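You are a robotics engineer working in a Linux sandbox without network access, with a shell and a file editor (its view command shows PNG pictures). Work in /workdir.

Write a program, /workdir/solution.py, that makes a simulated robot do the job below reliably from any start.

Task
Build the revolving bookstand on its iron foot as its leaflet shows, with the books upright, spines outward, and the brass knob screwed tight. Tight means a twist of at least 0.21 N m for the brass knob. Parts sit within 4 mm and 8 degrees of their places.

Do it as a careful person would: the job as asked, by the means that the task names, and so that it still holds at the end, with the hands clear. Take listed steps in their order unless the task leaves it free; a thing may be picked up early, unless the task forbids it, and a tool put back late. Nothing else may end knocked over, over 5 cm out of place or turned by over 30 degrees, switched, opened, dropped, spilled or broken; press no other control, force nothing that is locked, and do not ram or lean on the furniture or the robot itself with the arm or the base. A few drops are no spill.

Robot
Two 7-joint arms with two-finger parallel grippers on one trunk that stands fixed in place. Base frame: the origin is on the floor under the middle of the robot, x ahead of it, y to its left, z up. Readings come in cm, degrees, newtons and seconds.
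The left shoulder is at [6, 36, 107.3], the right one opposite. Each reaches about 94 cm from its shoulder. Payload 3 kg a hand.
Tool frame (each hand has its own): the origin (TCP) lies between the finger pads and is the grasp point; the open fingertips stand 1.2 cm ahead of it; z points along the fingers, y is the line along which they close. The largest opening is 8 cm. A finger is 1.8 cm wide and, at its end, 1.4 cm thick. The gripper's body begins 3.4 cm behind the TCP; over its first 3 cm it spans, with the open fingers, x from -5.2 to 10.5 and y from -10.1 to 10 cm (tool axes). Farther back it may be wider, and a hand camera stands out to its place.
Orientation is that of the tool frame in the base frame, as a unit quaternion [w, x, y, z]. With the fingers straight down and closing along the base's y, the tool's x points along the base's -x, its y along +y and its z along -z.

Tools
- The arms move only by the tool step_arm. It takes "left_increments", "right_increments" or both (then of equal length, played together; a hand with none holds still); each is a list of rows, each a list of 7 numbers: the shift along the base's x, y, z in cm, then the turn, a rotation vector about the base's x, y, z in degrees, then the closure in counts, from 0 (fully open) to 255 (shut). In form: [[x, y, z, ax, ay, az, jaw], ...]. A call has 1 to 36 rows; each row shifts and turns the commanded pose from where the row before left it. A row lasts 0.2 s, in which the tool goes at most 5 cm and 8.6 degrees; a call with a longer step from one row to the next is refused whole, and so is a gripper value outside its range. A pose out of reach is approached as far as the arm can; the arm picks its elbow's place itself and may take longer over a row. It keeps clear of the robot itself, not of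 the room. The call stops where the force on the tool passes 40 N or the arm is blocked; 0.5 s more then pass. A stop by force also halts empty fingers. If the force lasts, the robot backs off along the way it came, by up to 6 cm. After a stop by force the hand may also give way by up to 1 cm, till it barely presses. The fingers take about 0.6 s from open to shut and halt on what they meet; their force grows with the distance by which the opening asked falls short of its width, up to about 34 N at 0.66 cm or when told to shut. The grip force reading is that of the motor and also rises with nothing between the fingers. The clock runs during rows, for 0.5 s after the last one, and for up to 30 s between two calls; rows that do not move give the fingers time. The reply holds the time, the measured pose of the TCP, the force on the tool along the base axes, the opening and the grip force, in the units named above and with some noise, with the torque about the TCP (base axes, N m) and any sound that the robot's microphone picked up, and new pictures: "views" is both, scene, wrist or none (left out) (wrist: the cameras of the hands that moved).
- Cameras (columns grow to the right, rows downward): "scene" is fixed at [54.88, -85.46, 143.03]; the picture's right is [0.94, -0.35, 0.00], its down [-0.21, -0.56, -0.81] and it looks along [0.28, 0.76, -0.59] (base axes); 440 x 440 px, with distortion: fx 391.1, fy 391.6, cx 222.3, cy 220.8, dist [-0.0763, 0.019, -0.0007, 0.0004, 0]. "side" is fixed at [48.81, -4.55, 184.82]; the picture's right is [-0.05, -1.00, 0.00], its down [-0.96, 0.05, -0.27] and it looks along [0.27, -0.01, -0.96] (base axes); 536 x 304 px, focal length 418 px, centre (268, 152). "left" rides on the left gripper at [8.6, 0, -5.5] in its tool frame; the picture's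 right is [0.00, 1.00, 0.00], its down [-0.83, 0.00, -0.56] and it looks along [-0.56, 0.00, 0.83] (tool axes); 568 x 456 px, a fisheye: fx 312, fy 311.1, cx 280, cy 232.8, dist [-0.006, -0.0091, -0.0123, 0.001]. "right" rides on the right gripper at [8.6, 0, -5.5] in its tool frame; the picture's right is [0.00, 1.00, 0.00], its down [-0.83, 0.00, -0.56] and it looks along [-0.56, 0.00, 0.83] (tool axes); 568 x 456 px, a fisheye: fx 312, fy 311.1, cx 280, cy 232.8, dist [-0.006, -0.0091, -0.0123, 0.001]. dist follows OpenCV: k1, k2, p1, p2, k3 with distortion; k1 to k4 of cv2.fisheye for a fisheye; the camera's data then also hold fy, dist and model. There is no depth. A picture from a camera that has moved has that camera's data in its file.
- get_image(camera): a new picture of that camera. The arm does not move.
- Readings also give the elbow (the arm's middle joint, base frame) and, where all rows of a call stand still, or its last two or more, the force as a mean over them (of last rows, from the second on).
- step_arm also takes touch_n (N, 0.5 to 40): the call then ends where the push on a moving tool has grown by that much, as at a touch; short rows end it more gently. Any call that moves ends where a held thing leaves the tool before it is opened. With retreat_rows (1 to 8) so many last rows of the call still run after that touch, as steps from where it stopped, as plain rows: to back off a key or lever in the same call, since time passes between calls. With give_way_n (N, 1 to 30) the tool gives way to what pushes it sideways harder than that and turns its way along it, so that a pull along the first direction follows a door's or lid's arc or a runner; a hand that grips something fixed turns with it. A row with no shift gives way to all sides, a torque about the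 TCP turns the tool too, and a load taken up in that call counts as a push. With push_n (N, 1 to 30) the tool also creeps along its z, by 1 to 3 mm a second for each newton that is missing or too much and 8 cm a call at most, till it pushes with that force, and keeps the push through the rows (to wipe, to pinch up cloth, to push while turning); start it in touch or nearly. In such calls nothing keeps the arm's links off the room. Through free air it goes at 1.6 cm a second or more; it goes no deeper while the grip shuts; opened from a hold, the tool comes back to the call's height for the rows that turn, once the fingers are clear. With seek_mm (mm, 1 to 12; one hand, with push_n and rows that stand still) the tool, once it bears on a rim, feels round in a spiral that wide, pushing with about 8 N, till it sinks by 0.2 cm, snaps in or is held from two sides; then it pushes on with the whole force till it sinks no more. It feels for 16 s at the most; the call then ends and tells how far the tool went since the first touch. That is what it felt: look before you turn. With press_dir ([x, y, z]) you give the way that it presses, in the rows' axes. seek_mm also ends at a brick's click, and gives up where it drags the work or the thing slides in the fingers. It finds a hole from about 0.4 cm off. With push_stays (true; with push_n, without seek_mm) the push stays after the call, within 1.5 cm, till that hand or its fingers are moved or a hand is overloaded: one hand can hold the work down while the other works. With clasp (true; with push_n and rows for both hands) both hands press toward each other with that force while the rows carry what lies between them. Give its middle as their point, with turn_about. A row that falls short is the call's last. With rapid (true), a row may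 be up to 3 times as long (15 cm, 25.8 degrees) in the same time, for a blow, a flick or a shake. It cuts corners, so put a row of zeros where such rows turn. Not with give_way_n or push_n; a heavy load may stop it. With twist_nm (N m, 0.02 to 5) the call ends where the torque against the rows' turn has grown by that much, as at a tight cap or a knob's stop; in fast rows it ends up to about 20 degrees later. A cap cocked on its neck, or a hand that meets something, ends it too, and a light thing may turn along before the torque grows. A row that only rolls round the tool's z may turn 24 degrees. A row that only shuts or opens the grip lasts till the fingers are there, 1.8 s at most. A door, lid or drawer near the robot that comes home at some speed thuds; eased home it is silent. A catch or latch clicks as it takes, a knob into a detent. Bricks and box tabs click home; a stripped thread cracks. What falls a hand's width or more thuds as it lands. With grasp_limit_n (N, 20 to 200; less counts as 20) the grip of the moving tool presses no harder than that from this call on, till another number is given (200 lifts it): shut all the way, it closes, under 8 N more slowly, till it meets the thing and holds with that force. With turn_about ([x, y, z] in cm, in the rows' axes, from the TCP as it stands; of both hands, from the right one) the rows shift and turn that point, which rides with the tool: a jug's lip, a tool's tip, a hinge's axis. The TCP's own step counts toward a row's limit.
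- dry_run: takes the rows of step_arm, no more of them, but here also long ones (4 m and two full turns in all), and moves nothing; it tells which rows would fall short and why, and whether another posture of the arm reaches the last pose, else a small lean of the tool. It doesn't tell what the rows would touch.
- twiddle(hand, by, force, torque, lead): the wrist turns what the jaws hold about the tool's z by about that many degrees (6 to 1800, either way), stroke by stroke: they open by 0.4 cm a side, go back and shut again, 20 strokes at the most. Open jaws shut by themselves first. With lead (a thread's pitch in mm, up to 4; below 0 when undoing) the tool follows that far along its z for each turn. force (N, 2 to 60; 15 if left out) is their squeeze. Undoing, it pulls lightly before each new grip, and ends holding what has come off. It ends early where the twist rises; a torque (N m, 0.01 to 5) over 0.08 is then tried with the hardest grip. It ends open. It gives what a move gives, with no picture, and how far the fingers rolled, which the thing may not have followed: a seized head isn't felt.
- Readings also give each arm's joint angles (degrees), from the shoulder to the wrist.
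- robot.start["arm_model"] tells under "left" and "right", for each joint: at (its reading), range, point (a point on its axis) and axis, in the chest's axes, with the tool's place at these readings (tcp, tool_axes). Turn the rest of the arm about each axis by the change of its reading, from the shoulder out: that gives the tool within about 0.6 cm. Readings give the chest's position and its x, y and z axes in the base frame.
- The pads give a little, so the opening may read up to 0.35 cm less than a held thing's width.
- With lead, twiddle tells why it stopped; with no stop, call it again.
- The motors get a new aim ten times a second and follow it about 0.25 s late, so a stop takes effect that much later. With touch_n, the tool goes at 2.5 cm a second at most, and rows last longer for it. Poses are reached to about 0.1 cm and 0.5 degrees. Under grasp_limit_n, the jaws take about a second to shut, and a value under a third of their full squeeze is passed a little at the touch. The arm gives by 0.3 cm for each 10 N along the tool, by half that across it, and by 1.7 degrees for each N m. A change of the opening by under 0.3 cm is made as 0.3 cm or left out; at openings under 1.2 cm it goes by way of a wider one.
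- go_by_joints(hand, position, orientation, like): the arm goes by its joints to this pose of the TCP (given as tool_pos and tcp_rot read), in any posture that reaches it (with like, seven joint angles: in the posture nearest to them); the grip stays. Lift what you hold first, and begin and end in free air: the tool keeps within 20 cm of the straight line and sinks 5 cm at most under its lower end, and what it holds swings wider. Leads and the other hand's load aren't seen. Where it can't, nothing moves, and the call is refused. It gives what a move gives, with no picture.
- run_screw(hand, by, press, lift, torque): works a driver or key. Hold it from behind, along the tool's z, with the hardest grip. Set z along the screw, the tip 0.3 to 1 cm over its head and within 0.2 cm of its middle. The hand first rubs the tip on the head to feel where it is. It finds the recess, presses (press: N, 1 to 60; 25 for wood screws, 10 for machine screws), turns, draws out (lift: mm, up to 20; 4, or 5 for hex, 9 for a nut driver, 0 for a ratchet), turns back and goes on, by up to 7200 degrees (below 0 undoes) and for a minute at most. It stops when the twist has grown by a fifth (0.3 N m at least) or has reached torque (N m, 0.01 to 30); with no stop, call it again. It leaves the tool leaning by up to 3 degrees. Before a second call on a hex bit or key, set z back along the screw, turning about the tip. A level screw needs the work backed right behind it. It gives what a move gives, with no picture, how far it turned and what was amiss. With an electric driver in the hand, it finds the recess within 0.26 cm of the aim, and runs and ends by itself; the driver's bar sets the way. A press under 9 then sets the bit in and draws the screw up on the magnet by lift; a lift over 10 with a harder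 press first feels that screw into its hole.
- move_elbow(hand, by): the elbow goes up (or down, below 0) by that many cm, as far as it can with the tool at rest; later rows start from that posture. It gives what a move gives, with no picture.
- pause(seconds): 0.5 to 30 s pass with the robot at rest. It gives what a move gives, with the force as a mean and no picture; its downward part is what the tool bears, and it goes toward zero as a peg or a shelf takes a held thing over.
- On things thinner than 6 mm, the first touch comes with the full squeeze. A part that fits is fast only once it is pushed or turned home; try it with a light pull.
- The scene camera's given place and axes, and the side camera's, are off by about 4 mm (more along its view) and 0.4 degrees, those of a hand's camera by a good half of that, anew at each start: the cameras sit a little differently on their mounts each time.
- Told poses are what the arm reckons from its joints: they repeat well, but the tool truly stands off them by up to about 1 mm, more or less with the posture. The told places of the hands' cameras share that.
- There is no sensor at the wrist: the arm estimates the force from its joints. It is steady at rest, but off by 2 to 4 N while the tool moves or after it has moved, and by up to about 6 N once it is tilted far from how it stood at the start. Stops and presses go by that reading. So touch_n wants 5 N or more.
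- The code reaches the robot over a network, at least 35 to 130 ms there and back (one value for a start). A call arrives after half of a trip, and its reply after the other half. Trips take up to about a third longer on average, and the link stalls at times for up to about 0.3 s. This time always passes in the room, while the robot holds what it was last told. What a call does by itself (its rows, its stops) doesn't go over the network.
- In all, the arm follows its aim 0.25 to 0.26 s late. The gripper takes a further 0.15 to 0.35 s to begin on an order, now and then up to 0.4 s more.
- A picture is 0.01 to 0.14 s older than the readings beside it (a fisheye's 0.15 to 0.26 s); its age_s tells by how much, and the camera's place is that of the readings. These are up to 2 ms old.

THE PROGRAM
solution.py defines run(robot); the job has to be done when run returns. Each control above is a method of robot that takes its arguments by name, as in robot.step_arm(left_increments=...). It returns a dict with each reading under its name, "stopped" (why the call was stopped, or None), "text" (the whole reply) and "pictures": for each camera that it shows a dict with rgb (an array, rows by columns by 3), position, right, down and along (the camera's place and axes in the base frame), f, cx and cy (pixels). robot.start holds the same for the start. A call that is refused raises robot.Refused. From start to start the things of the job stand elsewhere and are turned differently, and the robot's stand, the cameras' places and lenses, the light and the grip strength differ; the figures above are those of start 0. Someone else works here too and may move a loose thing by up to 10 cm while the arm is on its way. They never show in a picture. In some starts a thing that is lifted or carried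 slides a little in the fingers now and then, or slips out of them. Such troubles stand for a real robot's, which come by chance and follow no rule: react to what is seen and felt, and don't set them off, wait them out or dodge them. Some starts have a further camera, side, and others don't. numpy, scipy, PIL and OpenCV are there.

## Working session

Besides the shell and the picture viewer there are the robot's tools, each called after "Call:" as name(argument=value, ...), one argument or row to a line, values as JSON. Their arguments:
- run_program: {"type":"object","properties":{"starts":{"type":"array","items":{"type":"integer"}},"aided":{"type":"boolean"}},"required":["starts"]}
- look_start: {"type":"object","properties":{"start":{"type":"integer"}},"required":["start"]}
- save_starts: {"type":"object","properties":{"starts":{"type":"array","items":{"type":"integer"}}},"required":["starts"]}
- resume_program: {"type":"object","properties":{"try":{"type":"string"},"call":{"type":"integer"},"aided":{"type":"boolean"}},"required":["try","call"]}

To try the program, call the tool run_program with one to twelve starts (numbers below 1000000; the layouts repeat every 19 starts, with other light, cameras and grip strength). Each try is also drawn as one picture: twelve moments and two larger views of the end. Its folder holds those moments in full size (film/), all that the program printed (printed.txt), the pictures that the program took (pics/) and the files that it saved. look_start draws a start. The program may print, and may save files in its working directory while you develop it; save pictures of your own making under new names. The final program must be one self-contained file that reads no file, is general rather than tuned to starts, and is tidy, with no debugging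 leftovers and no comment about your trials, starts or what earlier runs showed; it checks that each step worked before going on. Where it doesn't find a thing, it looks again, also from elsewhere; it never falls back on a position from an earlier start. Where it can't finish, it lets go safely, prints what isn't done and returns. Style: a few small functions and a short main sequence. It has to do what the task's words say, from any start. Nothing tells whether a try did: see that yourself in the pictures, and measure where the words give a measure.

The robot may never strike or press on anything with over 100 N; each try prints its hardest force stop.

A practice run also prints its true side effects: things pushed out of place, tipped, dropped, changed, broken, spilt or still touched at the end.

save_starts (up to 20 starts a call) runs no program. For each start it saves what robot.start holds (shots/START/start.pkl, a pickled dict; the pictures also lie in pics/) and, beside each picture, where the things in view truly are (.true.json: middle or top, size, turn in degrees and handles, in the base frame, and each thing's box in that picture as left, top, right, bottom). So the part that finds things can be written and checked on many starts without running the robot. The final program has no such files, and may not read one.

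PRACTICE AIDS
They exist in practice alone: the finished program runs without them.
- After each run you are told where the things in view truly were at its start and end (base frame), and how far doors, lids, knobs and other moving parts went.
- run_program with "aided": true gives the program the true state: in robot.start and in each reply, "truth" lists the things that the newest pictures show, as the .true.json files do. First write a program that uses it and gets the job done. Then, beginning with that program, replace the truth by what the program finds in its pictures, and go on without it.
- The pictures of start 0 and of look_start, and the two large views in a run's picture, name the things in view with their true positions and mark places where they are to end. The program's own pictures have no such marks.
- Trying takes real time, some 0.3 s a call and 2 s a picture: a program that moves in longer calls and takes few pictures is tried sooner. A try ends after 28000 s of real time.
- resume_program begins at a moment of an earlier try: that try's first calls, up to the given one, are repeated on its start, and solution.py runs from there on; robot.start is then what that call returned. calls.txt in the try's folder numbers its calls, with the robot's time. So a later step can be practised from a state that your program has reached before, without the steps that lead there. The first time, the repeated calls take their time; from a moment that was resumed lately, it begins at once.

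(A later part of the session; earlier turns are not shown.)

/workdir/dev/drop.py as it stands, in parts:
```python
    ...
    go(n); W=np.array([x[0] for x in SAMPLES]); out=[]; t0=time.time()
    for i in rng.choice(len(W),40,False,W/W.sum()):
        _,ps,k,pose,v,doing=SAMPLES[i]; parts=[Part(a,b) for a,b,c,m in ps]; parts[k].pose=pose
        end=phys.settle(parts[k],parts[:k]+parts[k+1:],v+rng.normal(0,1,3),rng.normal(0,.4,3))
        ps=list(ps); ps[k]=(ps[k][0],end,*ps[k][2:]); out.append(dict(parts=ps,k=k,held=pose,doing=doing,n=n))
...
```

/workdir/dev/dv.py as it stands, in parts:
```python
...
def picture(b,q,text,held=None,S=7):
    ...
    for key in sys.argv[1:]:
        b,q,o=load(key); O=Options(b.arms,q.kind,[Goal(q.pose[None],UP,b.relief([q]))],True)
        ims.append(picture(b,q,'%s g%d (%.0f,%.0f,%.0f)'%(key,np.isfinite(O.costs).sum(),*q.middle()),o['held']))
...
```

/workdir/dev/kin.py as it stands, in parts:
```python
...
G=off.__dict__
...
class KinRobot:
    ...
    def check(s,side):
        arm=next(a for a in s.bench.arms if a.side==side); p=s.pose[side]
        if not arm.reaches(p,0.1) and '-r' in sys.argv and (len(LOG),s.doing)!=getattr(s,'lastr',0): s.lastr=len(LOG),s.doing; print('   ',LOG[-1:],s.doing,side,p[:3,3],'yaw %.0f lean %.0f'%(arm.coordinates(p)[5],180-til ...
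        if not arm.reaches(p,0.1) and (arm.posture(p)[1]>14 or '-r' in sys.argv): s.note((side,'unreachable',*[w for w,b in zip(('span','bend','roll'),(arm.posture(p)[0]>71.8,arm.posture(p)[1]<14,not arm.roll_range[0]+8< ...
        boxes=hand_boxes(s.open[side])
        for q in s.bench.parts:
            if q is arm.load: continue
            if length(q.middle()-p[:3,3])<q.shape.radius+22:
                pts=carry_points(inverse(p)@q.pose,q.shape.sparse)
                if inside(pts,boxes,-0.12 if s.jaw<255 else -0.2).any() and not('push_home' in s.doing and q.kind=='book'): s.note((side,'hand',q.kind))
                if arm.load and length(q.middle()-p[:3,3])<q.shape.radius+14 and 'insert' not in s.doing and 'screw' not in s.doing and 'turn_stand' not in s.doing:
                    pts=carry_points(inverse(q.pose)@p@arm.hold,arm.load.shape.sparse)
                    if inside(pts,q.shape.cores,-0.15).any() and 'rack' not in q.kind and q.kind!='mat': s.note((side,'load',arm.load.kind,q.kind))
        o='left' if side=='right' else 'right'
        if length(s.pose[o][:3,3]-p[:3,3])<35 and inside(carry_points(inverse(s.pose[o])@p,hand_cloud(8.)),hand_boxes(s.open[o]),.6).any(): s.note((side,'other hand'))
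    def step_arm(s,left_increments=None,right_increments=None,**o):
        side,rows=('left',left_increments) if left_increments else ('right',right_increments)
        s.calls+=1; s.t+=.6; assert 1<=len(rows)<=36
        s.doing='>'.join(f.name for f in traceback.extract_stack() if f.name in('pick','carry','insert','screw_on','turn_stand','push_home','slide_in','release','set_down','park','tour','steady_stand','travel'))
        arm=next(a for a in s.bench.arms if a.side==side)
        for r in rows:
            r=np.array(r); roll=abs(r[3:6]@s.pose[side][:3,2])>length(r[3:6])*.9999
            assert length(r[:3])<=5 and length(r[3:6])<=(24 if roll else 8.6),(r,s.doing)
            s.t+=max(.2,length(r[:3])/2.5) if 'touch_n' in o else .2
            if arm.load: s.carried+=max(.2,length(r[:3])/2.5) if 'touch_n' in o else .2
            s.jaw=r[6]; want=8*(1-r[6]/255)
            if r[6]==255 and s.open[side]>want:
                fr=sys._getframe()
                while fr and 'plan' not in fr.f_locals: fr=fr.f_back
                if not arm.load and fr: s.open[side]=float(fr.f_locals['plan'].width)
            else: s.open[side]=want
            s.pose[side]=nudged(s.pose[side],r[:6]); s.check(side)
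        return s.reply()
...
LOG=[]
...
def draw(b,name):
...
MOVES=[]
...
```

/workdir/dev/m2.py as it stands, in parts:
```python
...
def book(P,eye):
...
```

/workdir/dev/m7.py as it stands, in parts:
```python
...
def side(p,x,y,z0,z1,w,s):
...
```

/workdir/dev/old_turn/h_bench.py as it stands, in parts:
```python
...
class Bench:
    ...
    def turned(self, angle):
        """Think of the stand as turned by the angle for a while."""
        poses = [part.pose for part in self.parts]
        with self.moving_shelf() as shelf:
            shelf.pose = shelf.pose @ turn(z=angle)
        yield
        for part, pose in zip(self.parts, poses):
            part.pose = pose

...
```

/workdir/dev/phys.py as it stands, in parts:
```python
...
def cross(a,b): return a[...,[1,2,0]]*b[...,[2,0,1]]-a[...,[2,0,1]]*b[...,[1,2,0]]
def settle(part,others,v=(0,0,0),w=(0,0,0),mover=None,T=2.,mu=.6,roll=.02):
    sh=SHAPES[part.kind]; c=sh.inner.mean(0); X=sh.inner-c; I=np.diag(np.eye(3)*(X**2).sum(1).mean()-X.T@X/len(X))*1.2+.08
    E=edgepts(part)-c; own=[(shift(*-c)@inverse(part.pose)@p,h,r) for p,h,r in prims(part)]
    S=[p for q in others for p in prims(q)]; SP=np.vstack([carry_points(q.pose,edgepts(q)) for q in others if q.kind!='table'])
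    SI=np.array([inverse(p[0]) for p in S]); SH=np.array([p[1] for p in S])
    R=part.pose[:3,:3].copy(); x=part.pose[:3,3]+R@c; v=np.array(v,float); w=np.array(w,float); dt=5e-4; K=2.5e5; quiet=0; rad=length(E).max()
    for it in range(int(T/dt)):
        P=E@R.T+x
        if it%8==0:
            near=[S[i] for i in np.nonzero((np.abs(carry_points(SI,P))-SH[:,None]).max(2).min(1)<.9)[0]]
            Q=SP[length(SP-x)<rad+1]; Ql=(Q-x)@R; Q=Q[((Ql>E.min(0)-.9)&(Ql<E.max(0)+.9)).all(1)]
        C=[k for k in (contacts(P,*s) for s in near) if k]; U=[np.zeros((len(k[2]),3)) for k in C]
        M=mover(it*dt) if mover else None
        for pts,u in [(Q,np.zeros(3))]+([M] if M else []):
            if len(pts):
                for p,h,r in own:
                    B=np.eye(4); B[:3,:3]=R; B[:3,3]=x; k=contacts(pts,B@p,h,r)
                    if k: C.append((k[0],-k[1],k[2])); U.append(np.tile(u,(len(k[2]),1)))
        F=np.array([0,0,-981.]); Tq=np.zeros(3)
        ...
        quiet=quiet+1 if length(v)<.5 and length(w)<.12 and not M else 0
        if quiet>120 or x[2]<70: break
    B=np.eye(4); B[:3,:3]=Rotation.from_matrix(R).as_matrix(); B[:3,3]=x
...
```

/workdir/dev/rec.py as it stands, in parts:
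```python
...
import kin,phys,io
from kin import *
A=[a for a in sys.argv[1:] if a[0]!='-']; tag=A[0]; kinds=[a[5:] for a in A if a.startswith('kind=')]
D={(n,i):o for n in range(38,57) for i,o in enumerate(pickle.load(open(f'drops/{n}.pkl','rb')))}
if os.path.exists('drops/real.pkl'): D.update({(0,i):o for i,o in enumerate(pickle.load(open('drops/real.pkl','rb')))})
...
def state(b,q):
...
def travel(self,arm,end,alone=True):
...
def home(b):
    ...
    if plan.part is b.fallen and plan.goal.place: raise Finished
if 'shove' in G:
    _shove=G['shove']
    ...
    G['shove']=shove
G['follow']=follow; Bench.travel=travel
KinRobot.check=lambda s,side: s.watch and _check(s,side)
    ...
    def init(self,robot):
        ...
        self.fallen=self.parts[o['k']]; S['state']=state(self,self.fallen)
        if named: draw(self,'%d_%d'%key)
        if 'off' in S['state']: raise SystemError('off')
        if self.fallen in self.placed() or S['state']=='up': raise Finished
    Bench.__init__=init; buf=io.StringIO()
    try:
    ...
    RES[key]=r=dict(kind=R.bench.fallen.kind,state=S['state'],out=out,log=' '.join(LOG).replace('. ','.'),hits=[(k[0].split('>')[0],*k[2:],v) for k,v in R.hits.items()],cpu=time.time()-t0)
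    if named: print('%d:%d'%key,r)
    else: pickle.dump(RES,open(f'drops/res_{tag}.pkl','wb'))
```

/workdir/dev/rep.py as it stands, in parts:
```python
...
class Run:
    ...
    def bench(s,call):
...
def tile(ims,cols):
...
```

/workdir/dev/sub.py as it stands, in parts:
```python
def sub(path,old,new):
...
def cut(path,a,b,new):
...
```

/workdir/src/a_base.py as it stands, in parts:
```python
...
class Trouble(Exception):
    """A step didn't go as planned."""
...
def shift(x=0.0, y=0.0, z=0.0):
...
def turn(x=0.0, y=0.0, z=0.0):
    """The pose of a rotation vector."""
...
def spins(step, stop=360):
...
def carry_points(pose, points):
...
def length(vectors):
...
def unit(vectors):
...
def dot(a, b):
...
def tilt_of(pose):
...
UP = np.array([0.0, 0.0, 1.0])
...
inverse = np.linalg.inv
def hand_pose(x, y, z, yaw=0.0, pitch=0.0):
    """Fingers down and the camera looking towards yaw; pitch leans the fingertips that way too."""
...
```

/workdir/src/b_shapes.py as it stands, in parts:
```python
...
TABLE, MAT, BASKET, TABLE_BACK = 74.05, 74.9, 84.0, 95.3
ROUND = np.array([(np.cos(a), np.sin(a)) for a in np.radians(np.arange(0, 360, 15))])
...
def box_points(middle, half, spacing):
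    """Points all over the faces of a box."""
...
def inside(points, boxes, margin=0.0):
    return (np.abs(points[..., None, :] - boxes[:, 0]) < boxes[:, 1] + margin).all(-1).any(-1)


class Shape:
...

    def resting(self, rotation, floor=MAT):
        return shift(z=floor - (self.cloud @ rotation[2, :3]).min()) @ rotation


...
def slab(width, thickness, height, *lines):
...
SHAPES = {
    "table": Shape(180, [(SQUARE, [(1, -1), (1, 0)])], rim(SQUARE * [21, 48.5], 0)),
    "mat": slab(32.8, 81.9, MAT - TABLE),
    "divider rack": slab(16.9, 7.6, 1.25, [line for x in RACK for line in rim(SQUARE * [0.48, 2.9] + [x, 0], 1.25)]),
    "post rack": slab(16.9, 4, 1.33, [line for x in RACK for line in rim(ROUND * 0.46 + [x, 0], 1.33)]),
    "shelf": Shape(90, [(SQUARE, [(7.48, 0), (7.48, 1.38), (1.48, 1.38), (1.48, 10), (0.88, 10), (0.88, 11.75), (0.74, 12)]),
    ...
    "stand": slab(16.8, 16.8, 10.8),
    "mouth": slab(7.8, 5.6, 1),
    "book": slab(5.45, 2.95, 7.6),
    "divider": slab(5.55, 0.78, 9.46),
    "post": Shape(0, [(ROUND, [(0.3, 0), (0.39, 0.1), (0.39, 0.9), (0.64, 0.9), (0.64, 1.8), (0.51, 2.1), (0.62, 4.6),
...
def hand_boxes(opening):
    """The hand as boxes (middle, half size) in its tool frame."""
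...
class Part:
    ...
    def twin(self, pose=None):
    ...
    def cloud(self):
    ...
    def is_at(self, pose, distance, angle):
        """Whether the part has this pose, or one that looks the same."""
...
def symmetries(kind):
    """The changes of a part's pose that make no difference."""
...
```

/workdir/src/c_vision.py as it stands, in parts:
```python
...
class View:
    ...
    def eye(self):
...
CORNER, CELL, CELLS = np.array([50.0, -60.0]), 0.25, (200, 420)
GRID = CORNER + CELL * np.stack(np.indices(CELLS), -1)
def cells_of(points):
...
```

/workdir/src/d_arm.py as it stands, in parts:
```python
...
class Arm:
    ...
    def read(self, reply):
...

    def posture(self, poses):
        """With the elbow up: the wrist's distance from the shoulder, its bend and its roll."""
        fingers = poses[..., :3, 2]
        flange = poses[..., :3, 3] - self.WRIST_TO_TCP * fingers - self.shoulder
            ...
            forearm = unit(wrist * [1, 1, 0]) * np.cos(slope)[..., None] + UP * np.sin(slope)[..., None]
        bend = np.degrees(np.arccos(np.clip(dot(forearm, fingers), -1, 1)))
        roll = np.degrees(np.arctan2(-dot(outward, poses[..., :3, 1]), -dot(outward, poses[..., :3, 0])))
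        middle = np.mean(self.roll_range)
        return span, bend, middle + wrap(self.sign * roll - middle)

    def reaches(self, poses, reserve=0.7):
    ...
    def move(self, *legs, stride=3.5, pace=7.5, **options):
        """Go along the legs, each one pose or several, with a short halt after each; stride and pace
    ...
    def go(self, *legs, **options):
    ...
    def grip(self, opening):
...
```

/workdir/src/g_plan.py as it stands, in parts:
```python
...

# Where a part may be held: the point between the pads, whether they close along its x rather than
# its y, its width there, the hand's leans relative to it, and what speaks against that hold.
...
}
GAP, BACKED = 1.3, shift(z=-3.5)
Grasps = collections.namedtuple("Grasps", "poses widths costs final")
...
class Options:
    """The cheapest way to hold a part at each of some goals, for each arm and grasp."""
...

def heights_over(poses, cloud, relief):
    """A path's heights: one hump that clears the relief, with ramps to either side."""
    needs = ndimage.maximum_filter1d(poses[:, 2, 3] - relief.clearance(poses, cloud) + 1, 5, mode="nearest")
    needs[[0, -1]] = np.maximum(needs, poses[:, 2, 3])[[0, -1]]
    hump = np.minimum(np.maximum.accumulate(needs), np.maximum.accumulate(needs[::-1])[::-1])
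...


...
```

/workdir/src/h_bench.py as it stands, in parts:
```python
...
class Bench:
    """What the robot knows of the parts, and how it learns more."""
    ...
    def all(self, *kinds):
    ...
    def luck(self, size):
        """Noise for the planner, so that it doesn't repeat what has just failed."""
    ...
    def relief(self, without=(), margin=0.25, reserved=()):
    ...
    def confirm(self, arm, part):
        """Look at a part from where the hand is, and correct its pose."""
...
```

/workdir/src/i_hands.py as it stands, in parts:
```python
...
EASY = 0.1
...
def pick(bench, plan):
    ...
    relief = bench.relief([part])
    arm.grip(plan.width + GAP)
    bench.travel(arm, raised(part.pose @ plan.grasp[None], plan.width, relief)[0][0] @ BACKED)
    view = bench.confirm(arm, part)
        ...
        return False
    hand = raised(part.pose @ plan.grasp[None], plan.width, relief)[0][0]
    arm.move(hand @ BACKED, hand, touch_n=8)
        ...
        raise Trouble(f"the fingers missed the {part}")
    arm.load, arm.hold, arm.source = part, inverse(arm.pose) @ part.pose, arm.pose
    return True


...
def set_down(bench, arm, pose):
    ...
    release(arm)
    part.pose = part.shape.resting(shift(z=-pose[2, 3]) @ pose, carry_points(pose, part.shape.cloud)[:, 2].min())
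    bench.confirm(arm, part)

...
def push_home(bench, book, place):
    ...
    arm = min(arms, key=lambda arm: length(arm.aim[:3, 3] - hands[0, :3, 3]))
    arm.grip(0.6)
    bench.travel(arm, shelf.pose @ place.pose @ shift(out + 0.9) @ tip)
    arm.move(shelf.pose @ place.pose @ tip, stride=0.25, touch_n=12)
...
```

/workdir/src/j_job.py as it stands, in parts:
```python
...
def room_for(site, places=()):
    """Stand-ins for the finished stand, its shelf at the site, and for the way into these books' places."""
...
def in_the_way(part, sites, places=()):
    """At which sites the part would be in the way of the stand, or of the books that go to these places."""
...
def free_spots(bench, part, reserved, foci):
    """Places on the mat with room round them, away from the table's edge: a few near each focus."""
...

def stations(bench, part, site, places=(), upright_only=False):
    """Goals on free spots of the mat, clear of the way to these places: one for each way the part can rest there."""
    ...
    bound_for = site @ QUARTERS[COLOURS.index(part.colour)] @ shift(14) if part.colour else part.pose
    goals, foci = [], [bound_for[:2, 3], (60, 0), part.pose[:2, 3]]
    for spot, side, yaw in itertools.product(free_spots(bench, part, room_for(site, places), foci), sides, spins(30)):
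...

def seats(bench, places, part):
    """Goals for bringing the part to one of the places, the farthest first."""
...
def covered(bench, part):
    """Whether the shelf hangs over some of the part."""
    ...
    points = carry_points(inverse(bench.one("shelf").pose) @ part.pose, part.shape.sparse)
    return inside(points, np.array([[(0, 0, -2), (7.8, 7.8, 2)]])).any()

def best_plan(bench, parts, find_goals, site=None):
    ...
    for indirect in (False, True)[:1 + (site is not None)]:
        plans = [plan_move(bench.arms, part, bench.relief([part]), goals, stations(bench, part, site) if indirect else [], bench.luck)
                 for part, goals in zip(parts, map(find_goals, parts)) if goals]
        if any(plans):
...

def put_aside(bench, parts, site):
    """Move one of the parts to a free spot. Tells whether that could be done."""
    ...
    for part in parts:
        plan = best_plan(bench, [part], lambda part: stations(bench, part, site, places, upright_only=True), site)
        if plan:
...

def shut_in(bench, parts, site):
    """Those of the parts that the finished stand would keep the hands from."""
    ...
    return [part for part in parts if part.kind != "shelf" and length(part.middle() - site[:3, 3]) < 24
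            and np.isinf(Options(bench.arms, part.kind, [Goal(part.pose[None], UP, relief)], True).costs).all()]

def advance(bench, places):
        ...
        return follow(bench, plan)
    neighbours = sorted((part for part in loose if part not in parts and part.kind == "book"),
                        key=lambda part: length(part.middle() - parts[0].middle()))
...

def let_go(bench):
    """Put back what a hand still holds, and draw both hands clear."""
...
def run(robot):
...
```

```bash
cd /workdir && cp -r src /tmp/src_051 && PYTHONPATH=$PYTHONPATH:dev python3 - <<'E'
from sub import *
sub('src/d_arm.py','''    def posture(self, poses):
        """With the elbow up: the wrist's distance from the shoulder, its bend and its roll."""
        fingers''','''    def links(self, poses):
        """With the elbow up: the wrist as seen from the shoulder, and the ways that the links on either side of it run."""
        fingers''')
sub('src/d_arm.py','''        bend = np.degrees(np.arccos(np.clip(dot(forearm, fingers), -1, 1)))
''','''        return wrist, forearm, outward

    def wrist_points(self, poses):
        """Points under the bulk of the wrist, which hangs low when the hand leans."""
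        wrist, forearm, outward = self.links(poses)
        axle = np.cross(outward, poses[..., :3, 2])
        return self.shoulder - 6 * UP + np.stack([wrist + side * axle - back * forearm for side in (-8, 0, 8) for back in (0, 8)], -2)

    def posture(self, poses):
        """The wrist's distance from the shoulder, its bend and its roll."""
        wrist, forearm, outward = self.links(poses)
        bend = np.degrees(np.arccos(np.clip(dot(forearm, poses[..., :3, 2]), -1, 1)))
''')
sub('src/d_arm.py','return span, bend, middle +','return length(wrist), bend, middle +')
s=open('src/g_plan.py').read()
a=s.index('# Where a part may be held'); b=s.index('def heights_over')
s=s[:a]+'''# A way to hold a part: the point between the pads, whether they close along its x rather than its y,
# its width there, the hand's leans relative to it, and what speaks against it. The fingers may also come
# down at a slant to the part, which then swings about the pivot as they shut.
Hold = collections.namedtuple("Hold", "point crosswise width leans cost slants pivot", defaults=((0,), 0))
SLIGHT, ANY, ASLANT = range(-30, 31, 15), range(-180, 180, 15), (0, -28, 28, -55, 55)
HOLDS = {
    "foot": [Hold((0, 0, 3.7), False, 1.2, SLIGHT, 0)],
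    "shelf": [Hold((0, 0, 11.55), False, 1.76, SLIGHT, 0), Hold((0, 0, 8.5), False, 3, ANY, 3)],
    "top": [Hold((0, 0, 2.4), False, 4, SLIGHT, 0)],
    "knob": [Hold((0, 0, 1.35), False, 3, [0], 0), Hold((0, 0, 1.1), False, 3, ANY, 1)],
    "divider": [Hold((0, 0, 9.4), False, 0.8, SLIGHT, 0, (0, -6.5, 6.5))]
    + [Hold((x, 0, z), not x, 0.8 if x else 5.6, ANY, 1) for x in (0, 2.2) for z in (4.75, 8.6)],
    "post": [Hold((0, 0, z), False, 1.2, ANY, (9 - z) / 4, ASLANT, z) for z in (9, 6.9, 4.8, 1.5)],
    "book": [Hold((2.45, 0, 7), False, 3, [0], 0), Hold((0, 0, 6.4), False, 3, SLIGHT, 0.5)]
    + [Hold((x, 0, z), not x, 3 if x else 5.5, ANY, 1) for x in (-1.7, 0, 1.7) for z in (1.1, 3.8, 6.5)],
}
GAP, BACKED = 1.3, shift(z=-3.5)
Grasps = collections.namedtuple("Grasps", "poses widths approaches spreads costs final")
Goal = collections.namedtuple("Goal", "poses entry relief costs place barred", defaults=(0, None, ()))
Plan = collections.namedtuple("Plan", "cost part arm grasp width approach spread pose goal")
Drag = collections.namedtuple("Drag", "part arm touch poses")


@functools.cache
def hand_cloud(opening):
    boxes = hand_boxes(opening)
    return np.float32(np.vstack([box_points(*box, spacing) for box, spacing in zip(boxes, [0.9, 1, 0.9, 2] + [0.6] * 6)]))


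@functools.cache
def grasps_of(kind):
    """The hand's poses in the part's frame. Only those of the first hold serve to put it in its place."""
    shape, found = SHAPES[kind], []
    for hold in HOLDS[kind]:
        for yaw, lean, slant in itertools.product((0, 180)[:1 + (kind == "book" or hold.point[0] > 0)], hold.leans, hold.slants):
            grasp = hand_pose(*hold.point, yaw + 90 * hold.crosswise, lean)
            approach = shift(z=hold.pivot) @ turn(x=slant) @ shift(z=-hold.pivot) @ grasp
            spread = round(hold.width + 2 * abs(approach[1, 3]) + abs(slant) / 14, 1)
            if not inside(carry_points(inverse(grasp), shape.sparse), hand_boxes(hold.width + GAP)[:4], 0.3).any():
                found.append((grasp, hold.width, approach, spread, hold.cost + spread - hold.width, hold is HOLDS[kind][0]))
    return Grasps(*map(np.array, zip(*found)))


class Relief:
    """The height of the bench and of all that is on it, widened by a margin."""

    def __init__(self, parts, margin):
        points = np.vstack([np.zeros((1, 3))] + [part.cloud() for part in parts if part.kind != "table"])
        heights = np.where(GRID[..., 0] > TABLE_BACK, BASKET, TABLE)
        np.maximum.at(heights, cells_of(points), points[:, 2])
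        size = 2 * round(margin / CELL) + 1
        self.heights = cv2.dilate(heights, cv2.getStructuringElement(cv2.MORPH_ELLIPSE, (size, size)))
        self.blunt = ndimage.maximum_filter(heights, 29)

    def clearance(self, poses, cloud):
        gaps = [np.zeros(0)]
        for first in range(0, len(poses), 100):
            points = carry_points(np.float32(poses[first:first + 100]), cloud)
            gaps.append((points[..., 2] - self.heights[cells_of(points)]).min(1))
        return np.concatenate(gaps)

    def under_wrist(self, arm, hands):
        points = arm.wrist_points(hands)
        return (points[..., 2] - self.blunt[cells_of(points)]).min(-1)


def raised(hands, width, relief):
    """The hands lifted till they clear the relief, and by how much."""
    lifts = np.maximum(0.13 - relief.clearance(hands, hand_cloud(width + GAP)), 0)
    return hands + lifts[:, None, None] * (shift(z=1) - np.eye(4)), lifts


def rate(arms, goal, grasps, wanted):
    """For each arm, pose of the goal and wanted grasp, how awkward that is (inf: impossible)."""
    hands = goal.poses[:, None] @ grasps.poses
    lean, skew = 180 - tilt_of(hands), np.abs(hands[..., 2, 1])
    costs = grasps.costs + lean / 15 + 8 * skew
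    fine = (lean < 62) & (skew < np.where(np.isclose(grasps.approaches[:, 2, 1], 0), 0.55, 0.15)) & wanted
    if goal.place:
        fine &= grasps.final
    if goal.entry[:2].any():
        outward = unit(hands[..., :2, 0]) @ unit(goal.entry[:2])
        fine, costs = fine & (outward > 0.3), costs + 3 * (1 - outward)
    reached = np.array([fine & (arm not in goal.barred) for arm in arms])
    for arm, these in zip(arms, reached):
        for before, after in ((np.eye(4), np.eye(4)), (np.eye(4), BACKED), (shift(*goal.entry), np.eye(4))):
            these[these] = arm.reaches(before @ hands[these] @ after)
        these[these] = goal.relief.under_wrist(arm, hands[these]) > 0
    for width in set(grasps.widths):
        these = reached.any(0) & (grasps.widths == width)
        clear, lifts = raised(hands[these], width, goal.relief)
        reserve = 0.05 if goal.place else 1.22 * np.abs(clear[:, 2, 2]) + 0.9 * np.abs(clear[:, 2, 0]) - 0.2
        costs[these] += np.where(lifts <= reserve, 1.5 * lifts, np.inf)
        if goal.entry[:2].any():
            costs[these] += np.where(goal.relief.clearance(shift(*goal.entry) @ hands[these], hand_cloud(width)) > 0.5, 0, np.inf)
    return np.where(reached, [costs + np.maximum(-arm.sign * hands[..., 1, 3], 0) / 15 for arm in arms], np.inf)


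def options(arms, kind, goal, grasps, wanted=True):
    """Rates the goal's poses and those that make no difference. Returns the best costs and which of the latter they are for."""
    poses = goal.poses[:, None] @ symmetries(kind)
    costs = rate(arms, goal._replace(poses=poses.reshape(-1, 4, 4)), grasps, wanted).reshape(len(arms), *poses.shape[:2], len(grasps.poses))
    return costs.min(2) + np.reshape(goal.costs, (-1, 1)), costs.argmin(2)


def ways_to_take(arms, kind, poses, relief):
    grasps = grasps_of(kind)
    return options(arms, kind, Goal(poses, UP, relief), grasps._replace(poses=grasps.approaches, widths=grasps.spreads))


def plan_move(arms, part, relief, goals, stations, luck):
    """The first hop of the cheapest way to bring the part to one of the goals, if need be by
    putting it down at stations and taking it anew. luck varies the choice."""
    grasps = grasps_of(part.kind)
    taking, first_variants = ways_to_take(arms, part.kind, part.pose[None], relief)
    wanted = np.isfinite(taking).any((0, 1))
    targets = [(goal, pose) for goal in goals + stations for pose in goal.poses]
    count = sum(len(goal.poses) for goal in goals)
    if not wanted.any() or not count:
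        return None
    wanted |= bool(stations) & (grasps.spreads == grasps.widths)
    leaving, variants = map(np.hstack, zip(*(options(arms, part.kind, goal, grasps, wanted) for goal in goals + stations)))
    costs = leaving.copy()
    costs[:, count:] = np.inf
    for _ in range(3):
        onward = (leaving[:, count:] + costs.min(1, keepdims=True)).min((0, 2), keepdims=True)
        costs[:, count:] = leaving[:, count:] + onward + 10
    costs += taking + luck(taking.shape) + luck((len(targets), 1))
    if not np.isfinite(costs).any():
        return None
    arm, target, grasp = np.unravel_index(costs.argmin(), costs.shape)
    (goal, pose), turns = targets[target], symmetries(part.kind)
    part.pose = part.pose @ turns[first_variants[arm, 0, grasp]]
    return Plan(costs.min(), part, arms[arm], *(column[grasp] for column in grasps[:4]), pose @ turns[variants[arm, target, grasp]], goal)


def touches(part, relief):
    """Poses of the shut hand with its tips on top of the part and all else clear; the most central and upright first."""
    own, middle = Relief([part], 0), part.middle()
    spots = [middle[:2] + along * part.pose[:2, 2] for along in np.arange(-3.8, 4, 1.9)] if part.kind == "post" else \\
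        GRID[::5, ::5][ndimage.binary_erosion(ndimage.binary_closing(own.heights > MAT), iterations=2)[::5, ::5]]
    hands = np.array([hand_pose(0, 0, 0, yaw, lean) for yaw in range(0, 360, 15) for lean in (0, -25, 25, -45, 45)])
    hands[:, :3, 3] = -1.22 * hands[:, :3, 2] + 0.9 * np.sign(hands[:, 2:3, 0].round(2)) * hands[:, :3, 0]
    tops = cv2.dilate(own.heights, None)
    hands = np.vstack([shift(*spot, tops[cells_of(spot)]) @ hands for spot in spots if spot[0] < TABLE_BACK])
    hands = hands[relief.clearance(hands, hand_cloud(TIPS)) > 0.3]
    hands = hands[own.clearance(hands, hand_cloud(TIPS)) > -0.25]
    return hands[np.argsort(length(hands[:, :2, 3] - middle[:2]) - tilt_of(hands) / 20)]


def plan_drag(arms, part, relief, floor, luck):
    """A way to slide the part, under the fingertips, to where it is easier to take. It has to keep clear of the floor's relief."""
    ways = [sign * unit(part.pose[:2, 2]) for sign in (1, -1)] if part.kind == "post" else ROUND[::2]
    moves = [(way * span, yaw) for way in ways for span in (3, 6, 9, 13) for yaw in ((0, -45, 45) if part.shape.period else (0,))]
    centred, shares = shift(*-part.middle()) @ part.pose, np.linspace(0, 1, 11)
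    paths = np.array([[shift(*part.middle()) @ shift(*share * move) @ turn(z=share ** 2 * yaw) @ centred for share in shares] for move, yaw in moves])
    gaps = floor.clearance(paths.reshape(-1, 4, 4), part.shape.sparse).reshape(len(paths), -1)
    ends = np.r_[part.pose[None], paths[:, -1]]
    middles = (ends @ shift(z=part.shape.height / 2))[:, :3, 3]
    free = np.r_[True, (gaps[:, 1:].min(1) > min(gaps[0, 0], 0) - 0.1) & (gaps[:, 4:].min(1) > -0.2) & (middles[1:, 0] > min(61, middles[0, 0]))]
    room = CELL * ndimage.distance_transform_edt(relief.heights < MAT + 4)[cells_of(middles)]
    worth = np.where(free, 0.2 * np.minimum(room, 11) - 0.3 * np.maximum(middles[:, 0] - 78, 0) - 0.06 * length(middles - middles[0]), -np.inf)
    costs = ways_to_take(arms, part.kind, ends[free], relief)[0]
    worth[free] += np.log1p(200 * np.exp(-costs / 2).sum((0, 2))) * (relief.clearance(ends[free], part.shape.sparse) > -0.2)
    worth, hands = worth[1:] - worth[0] + 0.2 * luck(len(paths)), touches(part, relief)
    for path in paths[np.argsort(-worth)[:np.sum(worth > 0.2)]]:
        for arm in sorted(arms, key=lambda arm: -arm.sign * middles[0, 1]):
            fine = inverse(part.pose) @ hands
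            for pose in path[::-1]:
                fine = fine[arm.reaches(pose @ fine, 1.5) & (relief.under_wrist(arm, pose @ fine) > 0)]
                fine = fine[relief.clearance(pose @ fine, hand_cloud(TIPS)) > 0.3]
            if len(fine):
                return Drag(part, arm, fine[min(int(luck(1)[0]), len(fine) - 1)], inverse(part.pose) @ path)
    return None


'''+s[b:]
s=s.replace("GAP, BACKED = 1.3, shift(z=-3.5)","GAP, TIPS, BACKED = 1.3, 0.6, shift(z=-3.5)")
open('src/g_plan.py','w').write(s)
sub('src/g_plan.py','''def heights_over(poses, cloud, relief):
    """A path's heights: one hump that clears the relief, with ramps to either side."""
    needs = ndimage.maximum_filter1d(poses[:, 2, 3] - relief.clearance(poses, cloud) + 1, 5, mode="nearest")
''','''def heights_over(arm, poses, cloud, relief):
    """A path's heights: one hump that clears the relief, with ramps to either side."""
    gaps = np.minimum(relief.clearance(poses, cloud), relief.under_wrist(arm, poses))
    needs = ndimage.maximum_filter1d(poses[:, 2, 3] - gaps + 1, 5, mode="nearest")
''')
sub('src/g_plan.py','heights_over(poses, cloud, relief)\n','heights_over(arm, poses, cloud, relief)\n')
sub('src/i_hands.py','''    arm.grip(plan.width + GAP)
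    bench.travel(arm, raised(part.pose @ plan.grasp[None], plan.width, relief)[0][0] @ BACKED)''','''    arm.grip(plan.spread + GAP)
    bench.travel(arm, raised(part.pose @ plan.approach[None], plan.spread, relief)[0][0] @ BACKED)''')
sub('src/i_hands.py','hand = raised(part.pose @ plan.grasp[None], plan.width, relief)[0][0]','hand = raised(part.pose @ plan.approach[None], plan.spread, relief)[0][0]')
sub('src/i_hands.py','''    arm.load, arm.hold, arm.source = part, inverse(arm.pose) @ part.pose, arm.pose
    return True
''','''    part.pose = part.pose @ plan.approach @ inverse(plan.grasp)
    arm.load, arm.hold, arm.source = part, inverse(arm.pose) @ part.pose, arm.pose
    return True


def drag(bench, plan):
    """Press the fingertips lightly on a part that is hemmed in, and slide it out."""
    arm, part, before = plan.arm, plan.part, plan.part.pose
    arm.grip(TIPS)
    bench.travel(arm, part.pose @ plan.touch @ BACKED)
    bench.confirm(arm, part)
    if part.is_at(before, 0.7, 7):
        hands = part.pose @ plan.poses @ plan.touch
        arm.go(hands[0] @ BACKED, shift(z=0.4) @ hands[0], touch_n=8)
        arm.move(shift(z=-0.3) @ hands[0], stride=EASY, touch_n=6)
        hands = shift(z=min(arm.pose[2, 3] - hands[0, 2, 3] - 0.08, 0.2)) @ hands
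        arm.move(hands[0], stride=EASY)
        arm.go(hands, stride=0.4, pace=3, touch_n=12)
        arm.go(shift(z=0.8) @ arm.aim, shift(z=0.8) @ arm.aim @ BACKED, stride=0.8)
        part.pose = part.pose @ plan.poses[-1]
        bench.confirm(arm, part)
''')
sub('src/i_hands.py','    arm.grip(0.6)\n','    arm.grip(TIPS)\n')
cut('src/j_job.py','    goals, foci = [], [bound_for','def seats','''    foci = [bound_for[:2, 3], (60, 0), part.pose[:2, 3]]
    stances = np.array([shape.resting(yaw @ side @ shift(z=-shape.height / 2)) for side in sides for yaw in spins(30)])
    poses = np.vstack([stances[:0]] + [shift(*spot) @ stances for spot in free_spots(bench, part, room_for(site, places) + kept_free, foci)])
    poses = poses[roomy.clearance(poses, shape.sparse) > -0.15]
    poses = poses[[not in_the_way(Part(part.kind, pose), site, places) for pose in poses]]
    return [Goal(poses, 1.2 * UP, relief, 0.15 * length(poses[:, :2, 3] - foci[0]))]


''')
sub('src/j_job.py','def stations(bench, part, site, places=(), upright_only=False):','def stations(bench, part, site, places=(), kept_free=(), upright_only=False):')
sub('src/j_job.py','room_for(site, places) + kept_free','[*room_for(site, places), *kept_free]')
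sub('src/j_job.py','np.array([[(0, 0, -2), (7.8, 7.8, 2)]])','np.array([[(0, 0, -2.2), (7.4, 7.4, 2)]])')
sub('src/j_job.py','for part, goals in zip(parts, map(find_goals, parts)) if goals]','for part in parts if not covered(bench, part)]')
sub('src/j_job.py','bench.relief([part]), goals, stations','bench.relief([part]), find_goals(part), stations')
sub('src/j_job.py','def put_aside(bench, parts, site):','def put_aside(bench, parts, site, kept_free=()):')
sub('src/j_job.py','stations(bench, part, site, places, upright_only=True)','stations(bench, part, site, places, kept_free, upright_only=True)')
sub('src/j_job.py','np.isinf(Options(bench.arms, part.kind, [Goal(part.pose[None], UP, relief)], True).costs).all()]','np.isinf(ways_to_take(bench.arms, part.kind, part.pose[None], relief)[0]).all()]')
sub('src/j_job.py','''def shut_in(''','''def set_free(bench, part, loose, site):
    """Drag a part that can't be taken into the open, or else take a book away from it. Tells whether either could be done."""
    overhead = [other for other in bench.parts if other.cloud()[:, 2].min() > part.cloud()[:, 2].max()]
    plan = plan_drag(bench.arms, part, bench.relief([part]), bench.relief([part, *overhead], 0), bench.luck)
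    if plan:
        drag(bench, plan)
        return True
    gaps = {book: length(book.middle() - part.middle()) for book in loose if book.kind == "book" and book is not part}
    near = sorted((book for book in gaps if gaps[book] < 14), key=gaps.get)
    return put_aside(bench, near, site, [Part("clearing", shift(*part.middle()))])


def shut_in(''')
cut('src/j_job.py','    neighbours = sorted((part','def let_go','''    bench.setbacks += 0.5
    if not any(set_free(bench, part, loose, site) for part in dict.fromkeys(strays + parts)):
        raise Trouble(f"no way to take the {parts[0]} to its place")


''')
sub('src/b_shapes.py','''    "mouth": slab(7.8, 5.6, 1),
''','''    "mouth": slab(7.8, 5.6, 1),
    "clearing": slab(20, 20, 1),
''')
E
cat dev/sub.py; cd dev; python3 - <<'E'
s=open('rec.py').read()
a=s.index("if 'shove' in G:"); b=s.index("G['follow']=follow; Bench.travel")
s=s[:a]+'''_drag=G['drag']
def drag(b,plan):
    b.robot.watch=True; home(b); q=plan.part; before=q.middle(); b.robot.dragging=q; lean=state(b,q)[:4]
    LOG.append('%s%s:drag%.0f%s'%('*'*(q is b.fallen),q.kind[:3],length((plan.poses[-1]@shift(z=q.shape.height/2))[:3,3]-UP*q.shape.height/2),'(lean)'*(lean=='lean')))
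    try: _drag(b,plan)
    finally: b.robot.dragging=None; b.robot.watch=False; home(b)
    if lean=='lean' or b.relief([q],0).clearance(q.pose[None],q.shape.sparse)>.1: q.pose=phys.settle(q,[p for p in b.parts if p is not q])
    MOVES.append((before,q.middle()))
G['drag']=drag
'''+s[b:]
open('rec.py','w').write(s)
s=open('kin.py').read()
s=s.replace("if q is arm.load: continue","if q is arm.load or q is getattr(s,'dragging',0): continue").replace("'steady_stand','travel')","'steady_stand','travel','drag')")
s=s.replace("and not('push_home' in s.doing and q.kind=='book')","and not('push_home' in s.doing and q.kind=='book') and not(s.doing=='pick' and s.jaw==255)")
open('kin.py','w').write(s)
s=open('dv.py').read()
s=s.replace("O=Options(b.arms,q.kind,[Goal(q.pose[None],UP,b.relief([q]))],True)","O=ways_to_take(b.arms,q.kind,q.pose[None],b.relief([q]))[0]").replace("O.costs","O")
open('dv.py','w').write(s)
s=open('phys.py').read()
s=s.replace("mu=.6,roll=.02","mu=.4,roll=.008").replace("dt=5e-4","dt=2.5e-4").replace("220*un","600*un").replace("it%8==0","it%16==0").replace("quiet>120","quiet>400")
open('phys.py','w').write(s)
s=open('drop.py').read()
s=s.replace("rng.normal(0,.4,3)","rng.normal(0,1.5,3)")
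open('drop.py','w').write(s)
E
OMP_NUM_THREADS=1 timeout 500 python3 kin.py -l 39 2>&1 | tail -8 | cut -c1-600
```

```text
def sub(path,old,new):
    path='/workdir/src/'+path+'.py' if '.' not in path else path
    s=open(path).read(); assert s.count(old)==1,(path,s.count(old),old); open(path,'w').write(s.replace(old,new))
def cut(path,a,b,new):
    path='/workdir/src/'+path+'.py' if '.' not in path else path
    s=open(path).read(); i=s.index(a); j=s.index(b,i+1) if b else len(s); open(path,'w').write(s[:i]+new+s[j:])
    HIT ('carry>travel', 'right', 'load', 'foot', 'book') 10
    HIT ('set_down', 'right', 'load', 'foot', 'book') 12
    HIT ('set_down', 'right', 'hand', 'book') 3
    HIT ('set_down>release', 'right', 'hand', 'book') 2
    HIT ('carry>travel', 'left', 'load', 'shelf', 'book') 4
    HIT ('carry>travel', 'left', 'load', 'divider', 'book') 4
    HIT ('drag', 'right', 'hand', 'knob') 13
    HIT ('drag', 'right', 'hand', 'book') 403
```

```bash
cd /workdir && PYTHONPATH=$PYTHONPATH:dev python3 - <<'E'
from sub import *
sub('src/b_shapes.py','''    def resting(self, rotation, floor=MAT):
        return shift(z=floor - (self.cloud @ rotation[2, :3]).min()) @ rotation''','''    def resting(self, pose, floor=MAT):
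        return shift(z=floor - pose[2, 3] - (self.cloud @ pose[2, :3]).min()) @ pose''')
sub('src/i_hands.py','''part.pose = part.shape.resting(shift(z=-pose[2, 3]) @ pose, carry_points(pose, part.shape.cloud)[:, 2].min())''','part.pose = pose')
E
cd dev; OMP_NUM_THREADS=1 timeout 500 python3 kin.py -l 39 2>&1 | tail -8 | cut -c1-600
```

```text
Done.
39 cpu 59 sim 1070 carried 247 calls 431 pics 167 site [69. -3.] -30 Rboo:aside Lboo:aside Lkno:aside Rfoo:aside(15) Lshe:ok(15) Ldiv:ok Ldiv:ok Ldiv:ok Ldiv:ok Rpos:ok Rpos:ok Rpos:ok(15) Rpos:ok Lboo:ok Rboo:aside Lboo:ok Rboo:ok Lboo:aside Rboo:ok Rboo:ok Rboo:ok Rboo:ok Lboo:ok Rtop:ok Lkno:ok
```

```bash
cd /workdir/dev; export OMP_NUM_THREADS=1; (python3 -m cProfile -o /tmp/p1 kin.py 39 >/dev/null & python3 -m cProfile -o /tmp/p2 rec.py x 38:0 38:3 39:27 40:9 39:1 42:24 44:14 46:2 | cut -c1-260; wait); for p in p1 p2; do python3 -c "
import pstats; pstats.Stats('/tmp/$p').sort_stats('cumtime').print_stats(32)" | grep "lib_\|kin.py" | awk '{print $1,$2,$4,$6}' | sed 's/.tmp.lib_[0-9]*.py//' | tr '\n' ';' | cut -c1-1000; echo; done
```

```text
38:0 {'kind': 'post', 'state': 'flat-near', 'out': 'FAIL no way to take the post to its', 'log': 'pos:drag13 pos:drag3 *pos:drag3', 'hits': [], 'cpu': 7.324222087860107}
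38:3 {'kind': 'book', 'state': 'flat-near', 'out': 'ok', 'log': '*boo:drag6 *Lboo:aside *Lboo:aside(60) *Lboo:ok', 'hits': [], 'cpu': 8.427474021911621}
39:27 {'kind': 'post', 'state': 'flat', 'out': 'FAIL no way to take the post to its', 'log': '.', 'hits': [], 'cpu': 2.137777805328369}
40:9 {'kind': 'post', 'state': 'flat', 'out': 'FAIL no way to take the post to its', 'log': '*pos:drag6 .Rboo:aside', 'hits': [], 'cpu': 5.137109041213989}
1 0.000 77.214 kin.py:1(<module>);1 0.000 75.458 kin.py:99(go);1 0.000 75.360 :1788(run);36 0.001 75.358 :1775(work);33 0.002 67.982 :1718(advance);25 0.001 42.655 kin.py:75(follow);25 0.001 42.654 :1662(follow);425 0.020 37.786 :627(move);431 0.136 34.650 kin.py:37(step_arm);3631 0.760 33.508 kin.py:22(check);59787 15.418 31.893 :113(inside);61 0.005 31.451 :1213(travel);239 0.003 26.954 :642(go);25 0.001 17.814 :1404(carry);25 0.002 15.145 :1346(pick);5 0.028 12.432 :1588(choose_site);1167 0.388 10.505 :1560(in_the_way);84 0.097 10.188 :1076(plan_route);232 0.003 9.582 :1203(relief);232 0.093 9.579 :937(__init__);23083 0.399 9.443 :585(posture);25280 3.182 8.356 :565(links);68249 7.462 7.623 :45(carry_points);25 0.002 7.148 :1652(best_plan);25 0.000 6.832 :1688(put_aside);74 0.001 6.462 :1206(park);5709 0.561 6.433 :606(between);3 0.000 6.305 :1255(survey);

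5 0.000 24.359 :1788(run);23 0.002 23.840 :1775(work);15 0.001 23.181 :1718(advance);22 0.000 9.363 :1742(<genexpr>);13 0.005 9.362 :1699(set_free);16 0.001 8.575 :1652(best_plan);154 0.091 7.042 :1203(relief);167 0.065 6.971 :937(__init__);101 0.003 6.252 :627(move);102 0.020 5.664 /workdir/dev/kin.py:37(step_arm);646 0.116 5.474 /workdir/dev/kin.py:22(check);682 1.246 5.406 :945(clearance);131 0.008 5.335 :989(options);131 0.537 5.302 :963(rate);2302 3.010 4.660 :462(cells_of);49 0.001 4.543 :642(go);11596 2.007 4.315 :113(inside);6 0.000 4.153 /workdir/dev/kin.py:75(follow);6 0.000 4.152 :1662(follow);11 0.001 4.146 :1213(travel);5 0.001 3.865 :1371(drag);300 0.009 3.569 :957(raised);28 0.007 3.396 :1001(plan_move);20864 3.243 3.294 :45(carry_points);
Traceback (most recent call last):
  File "rec.py", line 61, in <module>
    with contextlib.redirect_stdout(sys.stdout if VERB else buf): G['run'](R)
                                                                  ~~~~~~~~^^^
  File "/tmp/lib_5484.py", line 1794, in run
    work(bench)
    ~~~~^^^^^^^
  File "/tmp/lib_5484.py", line 1782, in work
    advance(bench, open_places(bench))
    ~~~~~~~^^^^^^^^^^^^^^^^^^^^^^^^^^^
  File "/tmp/lib_5484.py", line 1742, in advance
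    if not any(set_free(bench, part, loose, site) for part in dict.fromkeys(strays + parts)):
           ~~~^^^^^^^^^^^^^^^^^^^^^^^^^^^^^^^^^^^^^^^^^^^^^^^^^^^^^^^^^^^^^^^^^^^^^^^^^^^^^^
  File "/tmp/lib_5484.py", line 1742, in <genexpr>
    if not any(set_free(bench, part, loose, site) for part in dict.fromkeys(strays + parts)):
               ~~~~~~~~^^^^^^^^^^^^^^^^^^^^^^^^^^
  File "/tmp/lib_5484.py", line 1702, in set_free
    plan = plan_drag(bench.arms, part, bench.relief([part]), bench.relief([part, *overhead], 0), bench.luck)
  File "/tmp/lib_5484.py", line 1055, in plan_drag
    worth, hands = worth[1:] - worth[0] + 0.2 * luck(len(paths)), touches(part, relief)
                                                                  ~~~~~~~^^^^^^^^^^^^^^
  File "/tmp/lib_5484.py", line 1035, in touches
    hands = np.vstack([shift(*spot, tops[cells_of(spot)]) @ hands for spot in spots if spot[0] < TABLE_BACK])
ValueError: need at least one array to concatenate
```

```bash
cd /workdir && PYTHONPATH=$PYTHONPATH:dev python3 - <<'E'
from sub import *
sub('src/b_shapes.py','''    return (np.abs(points[..., None, :] - boxes[:, 0]) < boxes[:, 1] + margin).all(-1).any(-1)''','''    x, y, z = np.moveaxis(points, -1, 0)
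    return np.any([(abs(x - middle[0]) < half[0] + margin) & (abs(y - middle[1]) < half[1] + margin)
                   & (abs(z - middle[2]) < half[2] + margin) for middle, half in boxes], 0)''')
sub('src/g_plan.py','''class Relief:''','''@functools.lru_cache(100)
def heights_of(shape, pose):
    """The height of the bench with this one shape on it."""
    points = carry_points(np.reshape(pose, (4, 4)), shape.cloud)
    heights = np.float32(np.where(GRID[..., 0] > TABLE_BACK, BASKET, TABLE))
    np.maximum.at(heights, cells_of(points), np.float32(points[:, 2]))
    return heights


class Relief:''')
sub('src/g_plan.py','''        points = np.vstack([np.zeros((1, 3))] + [part.cloud() for part in parts if part.kind != "table"])
        heights = np.where(GRID[..., 0] > TABLE_BACK, BASKET, TABLE)
        np.maximum.at(heights, cells_of(points), points[:, 2])
''','''        heights = np.max([heights_of(part.shape, tuple(part.pose.flat)) for part in [*parts, Part("table", np.eye(4))]], 0)
''')
cut('src/g_plan.py','def touches','def plan_drag','''def touches(part, relief):
    """Poses of the shut hand with its tips on top of the part and all else clear; the most central and upright first."""
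    own, middle = Relief([part], CELL), part.middle()
    spots = carry_points(part.pose, np.maximum(np.abs(part.shape.inner) - (0.8, 0.8, 0), 0) * np.sign(part.shape.inner))[:, :2]
    spots = spots[np.unique(np.round((spots - middle[:2]) / 1.3), axis=0, return_index=True)[1]]
    hands = np.array([hand_pose(0, 0, 0, yaw, lean) for yaw in range(0, 360, 15) for lean in (0, -25, 25, -45, 45)])
    hands[:, :3, 3] = -1.22 * hands[:, :3, 2] + 0.9 * np.sign(hands[:, 2:3, 0].round(2)) * hands[:, :3, 0]
    hands = np.vstack([shift(*spot, own.heights[cells_of(spot)]) @ hands for spot in spots])
    hands = hands[relief.clearance(hands, hand_cloud(TIPS)) > 0.3]
    hands = hands[own.clearance(hands, hand_cloud(TIPS)) > -0.25]
    return hands[np.argsort(length(hands[:, :2, 3] - middle[:2]) - tilt_of(hands) / 20)]


''')
s=open('dev/rec.py').read()
s=s.replace("from kin import *","from kin import *\nfrom dv import picture,tile\nIMS=[]").replace("if named: draw(self,'%d_%d'%key)","if named: S['c']=self.fallen.twin(); IMS.append(picture(self,self.fallen,'%d:%d'%key+' (%.0f,%.0f,%.0f)'%tuple(self.fallen.middle()),o['held']))")
s=s.replace("    if named: print('%d:%d'%key,r)","    if named:\n        print('%d:%d'%key,r['kind'],r['state'],r['out'][:20],r['log'],*r['hits'],'%.0fs'%r['cpu'])\n        if '-e' in sys.argv: IMS[-1]=picture(R.bench,R.bench.fallen,'%d:%d end'%key+' (%.0f,%.0f,%.0f)'%tuple(R.bench.fallen.middle()),shift(*S['c'].middle()))\n        cv2.imwrite('/workdir/v/a.png',tile(IMS,5))")
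open('dev/rec.py','w').write(s)
s=open('dev/drop.py').read()
open('dev/drop.py','w').write(s.replace("choice(len(W),40","choice(len(W),30"))
E
cd dev; export OMP_NUM_THREADS=1 && (python3 drop.py 38 39 40 41 42 43 44 45 46 47 > /tmp/d1.txt 2>&1 & python3 drop.py 48 49 50 51 52 53 54 55 56 > /tmp/d2.txt 2>&1; wait); grep -c Done /tmp/d1.txt /tmp/d2.txt; grep -h "^[0-9]" /tmp/d[12].txt | cut -c1-140; grep -h "^  " /tmp/d1.txt | head -2
```

```text
/tmp/d1.txt:10
/tmp/d2.txt:9
38 cpu 22 sim 1079 carried 256 calls 423 pics 167 site [69. -3.] -30 aside Lboo0 Rboo0 Rfoo0 Rboo10
39 cpu 24 sim 1069 carried 246 calls 431 pics 167 site [69. -3.] -30 aside Rboo0 Lboo0 Lkno0 Rfoo0 Rboo10 Lboo12
40 cpu 20 sim 1042 carried 249 calls 418 pics 163 site [67.5 -3. ] 144 aside Rboo0 Lboo0 Rfoo0 Rboo14 Rboo16
41 cpu 19 sim 1008 carried 244 calls 407 pics 159 site [69. -3.] 150 aside Rboo0 Rfoo0 Rboo10 Rboo14
42 cpu 21 sim 1065 carried 257 calls 432 pics 167 site [68.  2.] -129 aside Rboo0 Lboo0 Rfoo0 Rboo10 Lboo14 Rboo16
43 cpu 27 sim 1116 carried 286 calls 464 pics 179 site [69. -3.] 150 aside Lboo0 Lboo0 Rboo0 Rfoo0 Rboo9 Rboo10 Lboo13 Lboo14 Rboo16
44 cpu 19 sim 1000 carried 244 calls 403 pics 159 site [68.5  1. ] -39 aside Rboo0 Lfoo0 Lboo10 Rboo12
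45 cpu 22 sim 1126 carried 261 calls 459 pics 175 site [68. -2.] -36 aside Lboo0 Rboo0 Rfoo0 Rboo10 Lboo10 Lboo14 Lboo15 Rboo16
46 cpu 17 sim 1019 carried 244 calls 409 pics 159 site [68.5  0. ] 144 aside Rboo0 Rfoo0 Rboo14 Rkno18
47 cpu 21 sim 1071 carried 250 calls 433 pics 167 site [68.5  2. ] -42 aside Lboo0 Rfoo0 Rboo0 Rboo10 Rboo14 Rboo16
48 cpu 26 sim 1117 carried 279 calls 448 pics 171 site [68.5 -0. ] 141 aside Rboo0 Lboo0 Lboo0 Lkno0 Rfoo0 Rboo10 Lboo10
49 cpu 24 sim 1033 carried 258 calls 417 pics 163 site [68.5  2. ] -42 aside Rboo0 Lboo0 Rkno0 Rfoo0 Rboo12
50 cpu 21 sim 1023 carried 249 calls 416 pics 163 site [68.5  0. ] -39 aside Lboo0 Rboo0 Lfoo0 Rboo12 Rkno18
51 cpu 19 sim 1055 carried 255 calls 421 pics 163 site [68. -2.] 144 aside Rboo0 Rfoo0 Lboo9 Rboo10 Rboo14
52 cpu 23 sim 1035 carried 250 calls 418 pics 163 site [69. -3.] 60 aside Rboo0 Rboo0 Rfoo0 Rboo12 Rboo14
53 cpu 23 sim 1161 carried 254 calls 464 pics 179 site [69. -3.] 60 aside Rboo0 Lboo0 Rboo0 Rfoo0 Rboo10 Rboo12 Rboo14
54 cpu 16 sim 1087 carried 272 calls 424 pics 163 site [68.5  2. ] 138 aside Lfoo0 Lboo11 Lboo12 Rboo14 Lboo16
55 cpu 19 sim 1019 carried 254 calls 418 pics 163 site [68.5 -2. ] 54 aside Rboo0 Rboo0 Rfoo0 Lboo10 Rboo12
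56 cpu 18 sim 1050 carried 251 calls 421 pics 163 site [69. -3.] 150 aside Rboo0 Rfoo0 Lboo10 Rboo14 Rboo16
  29s po90/5 di90/4 bo0/1 bo0/0 to0/1 bo0/0 bo0/2 po90/5 po84/1 po90/1 sh22/1 fo0/0 bo76/2 bo0/1 po90/0 bo0/1 po90/1 po90/2 di90/1 bo0/1 bo0/0 bo0/0 di114/5 sh8/1 bo90/3 bo0/1 bo0/1 po90/2 di90/1 bo90/0
  19s bo0/2 di0/0 di0/0 bo0/1 bo0/0 bo0/0 di5/1 di0/0 bo0/1 di90/4 bo0/0 kn0/1 di90/2 bo0/1 di90/3 sh26/4 bo0/1 to0/0 di0/0 bo109/2 di75/15 po90/1 bo142/13 bo0/1 bo0/0 to180/10 fo0/0 to0/1 bo90/3 po65/4
```

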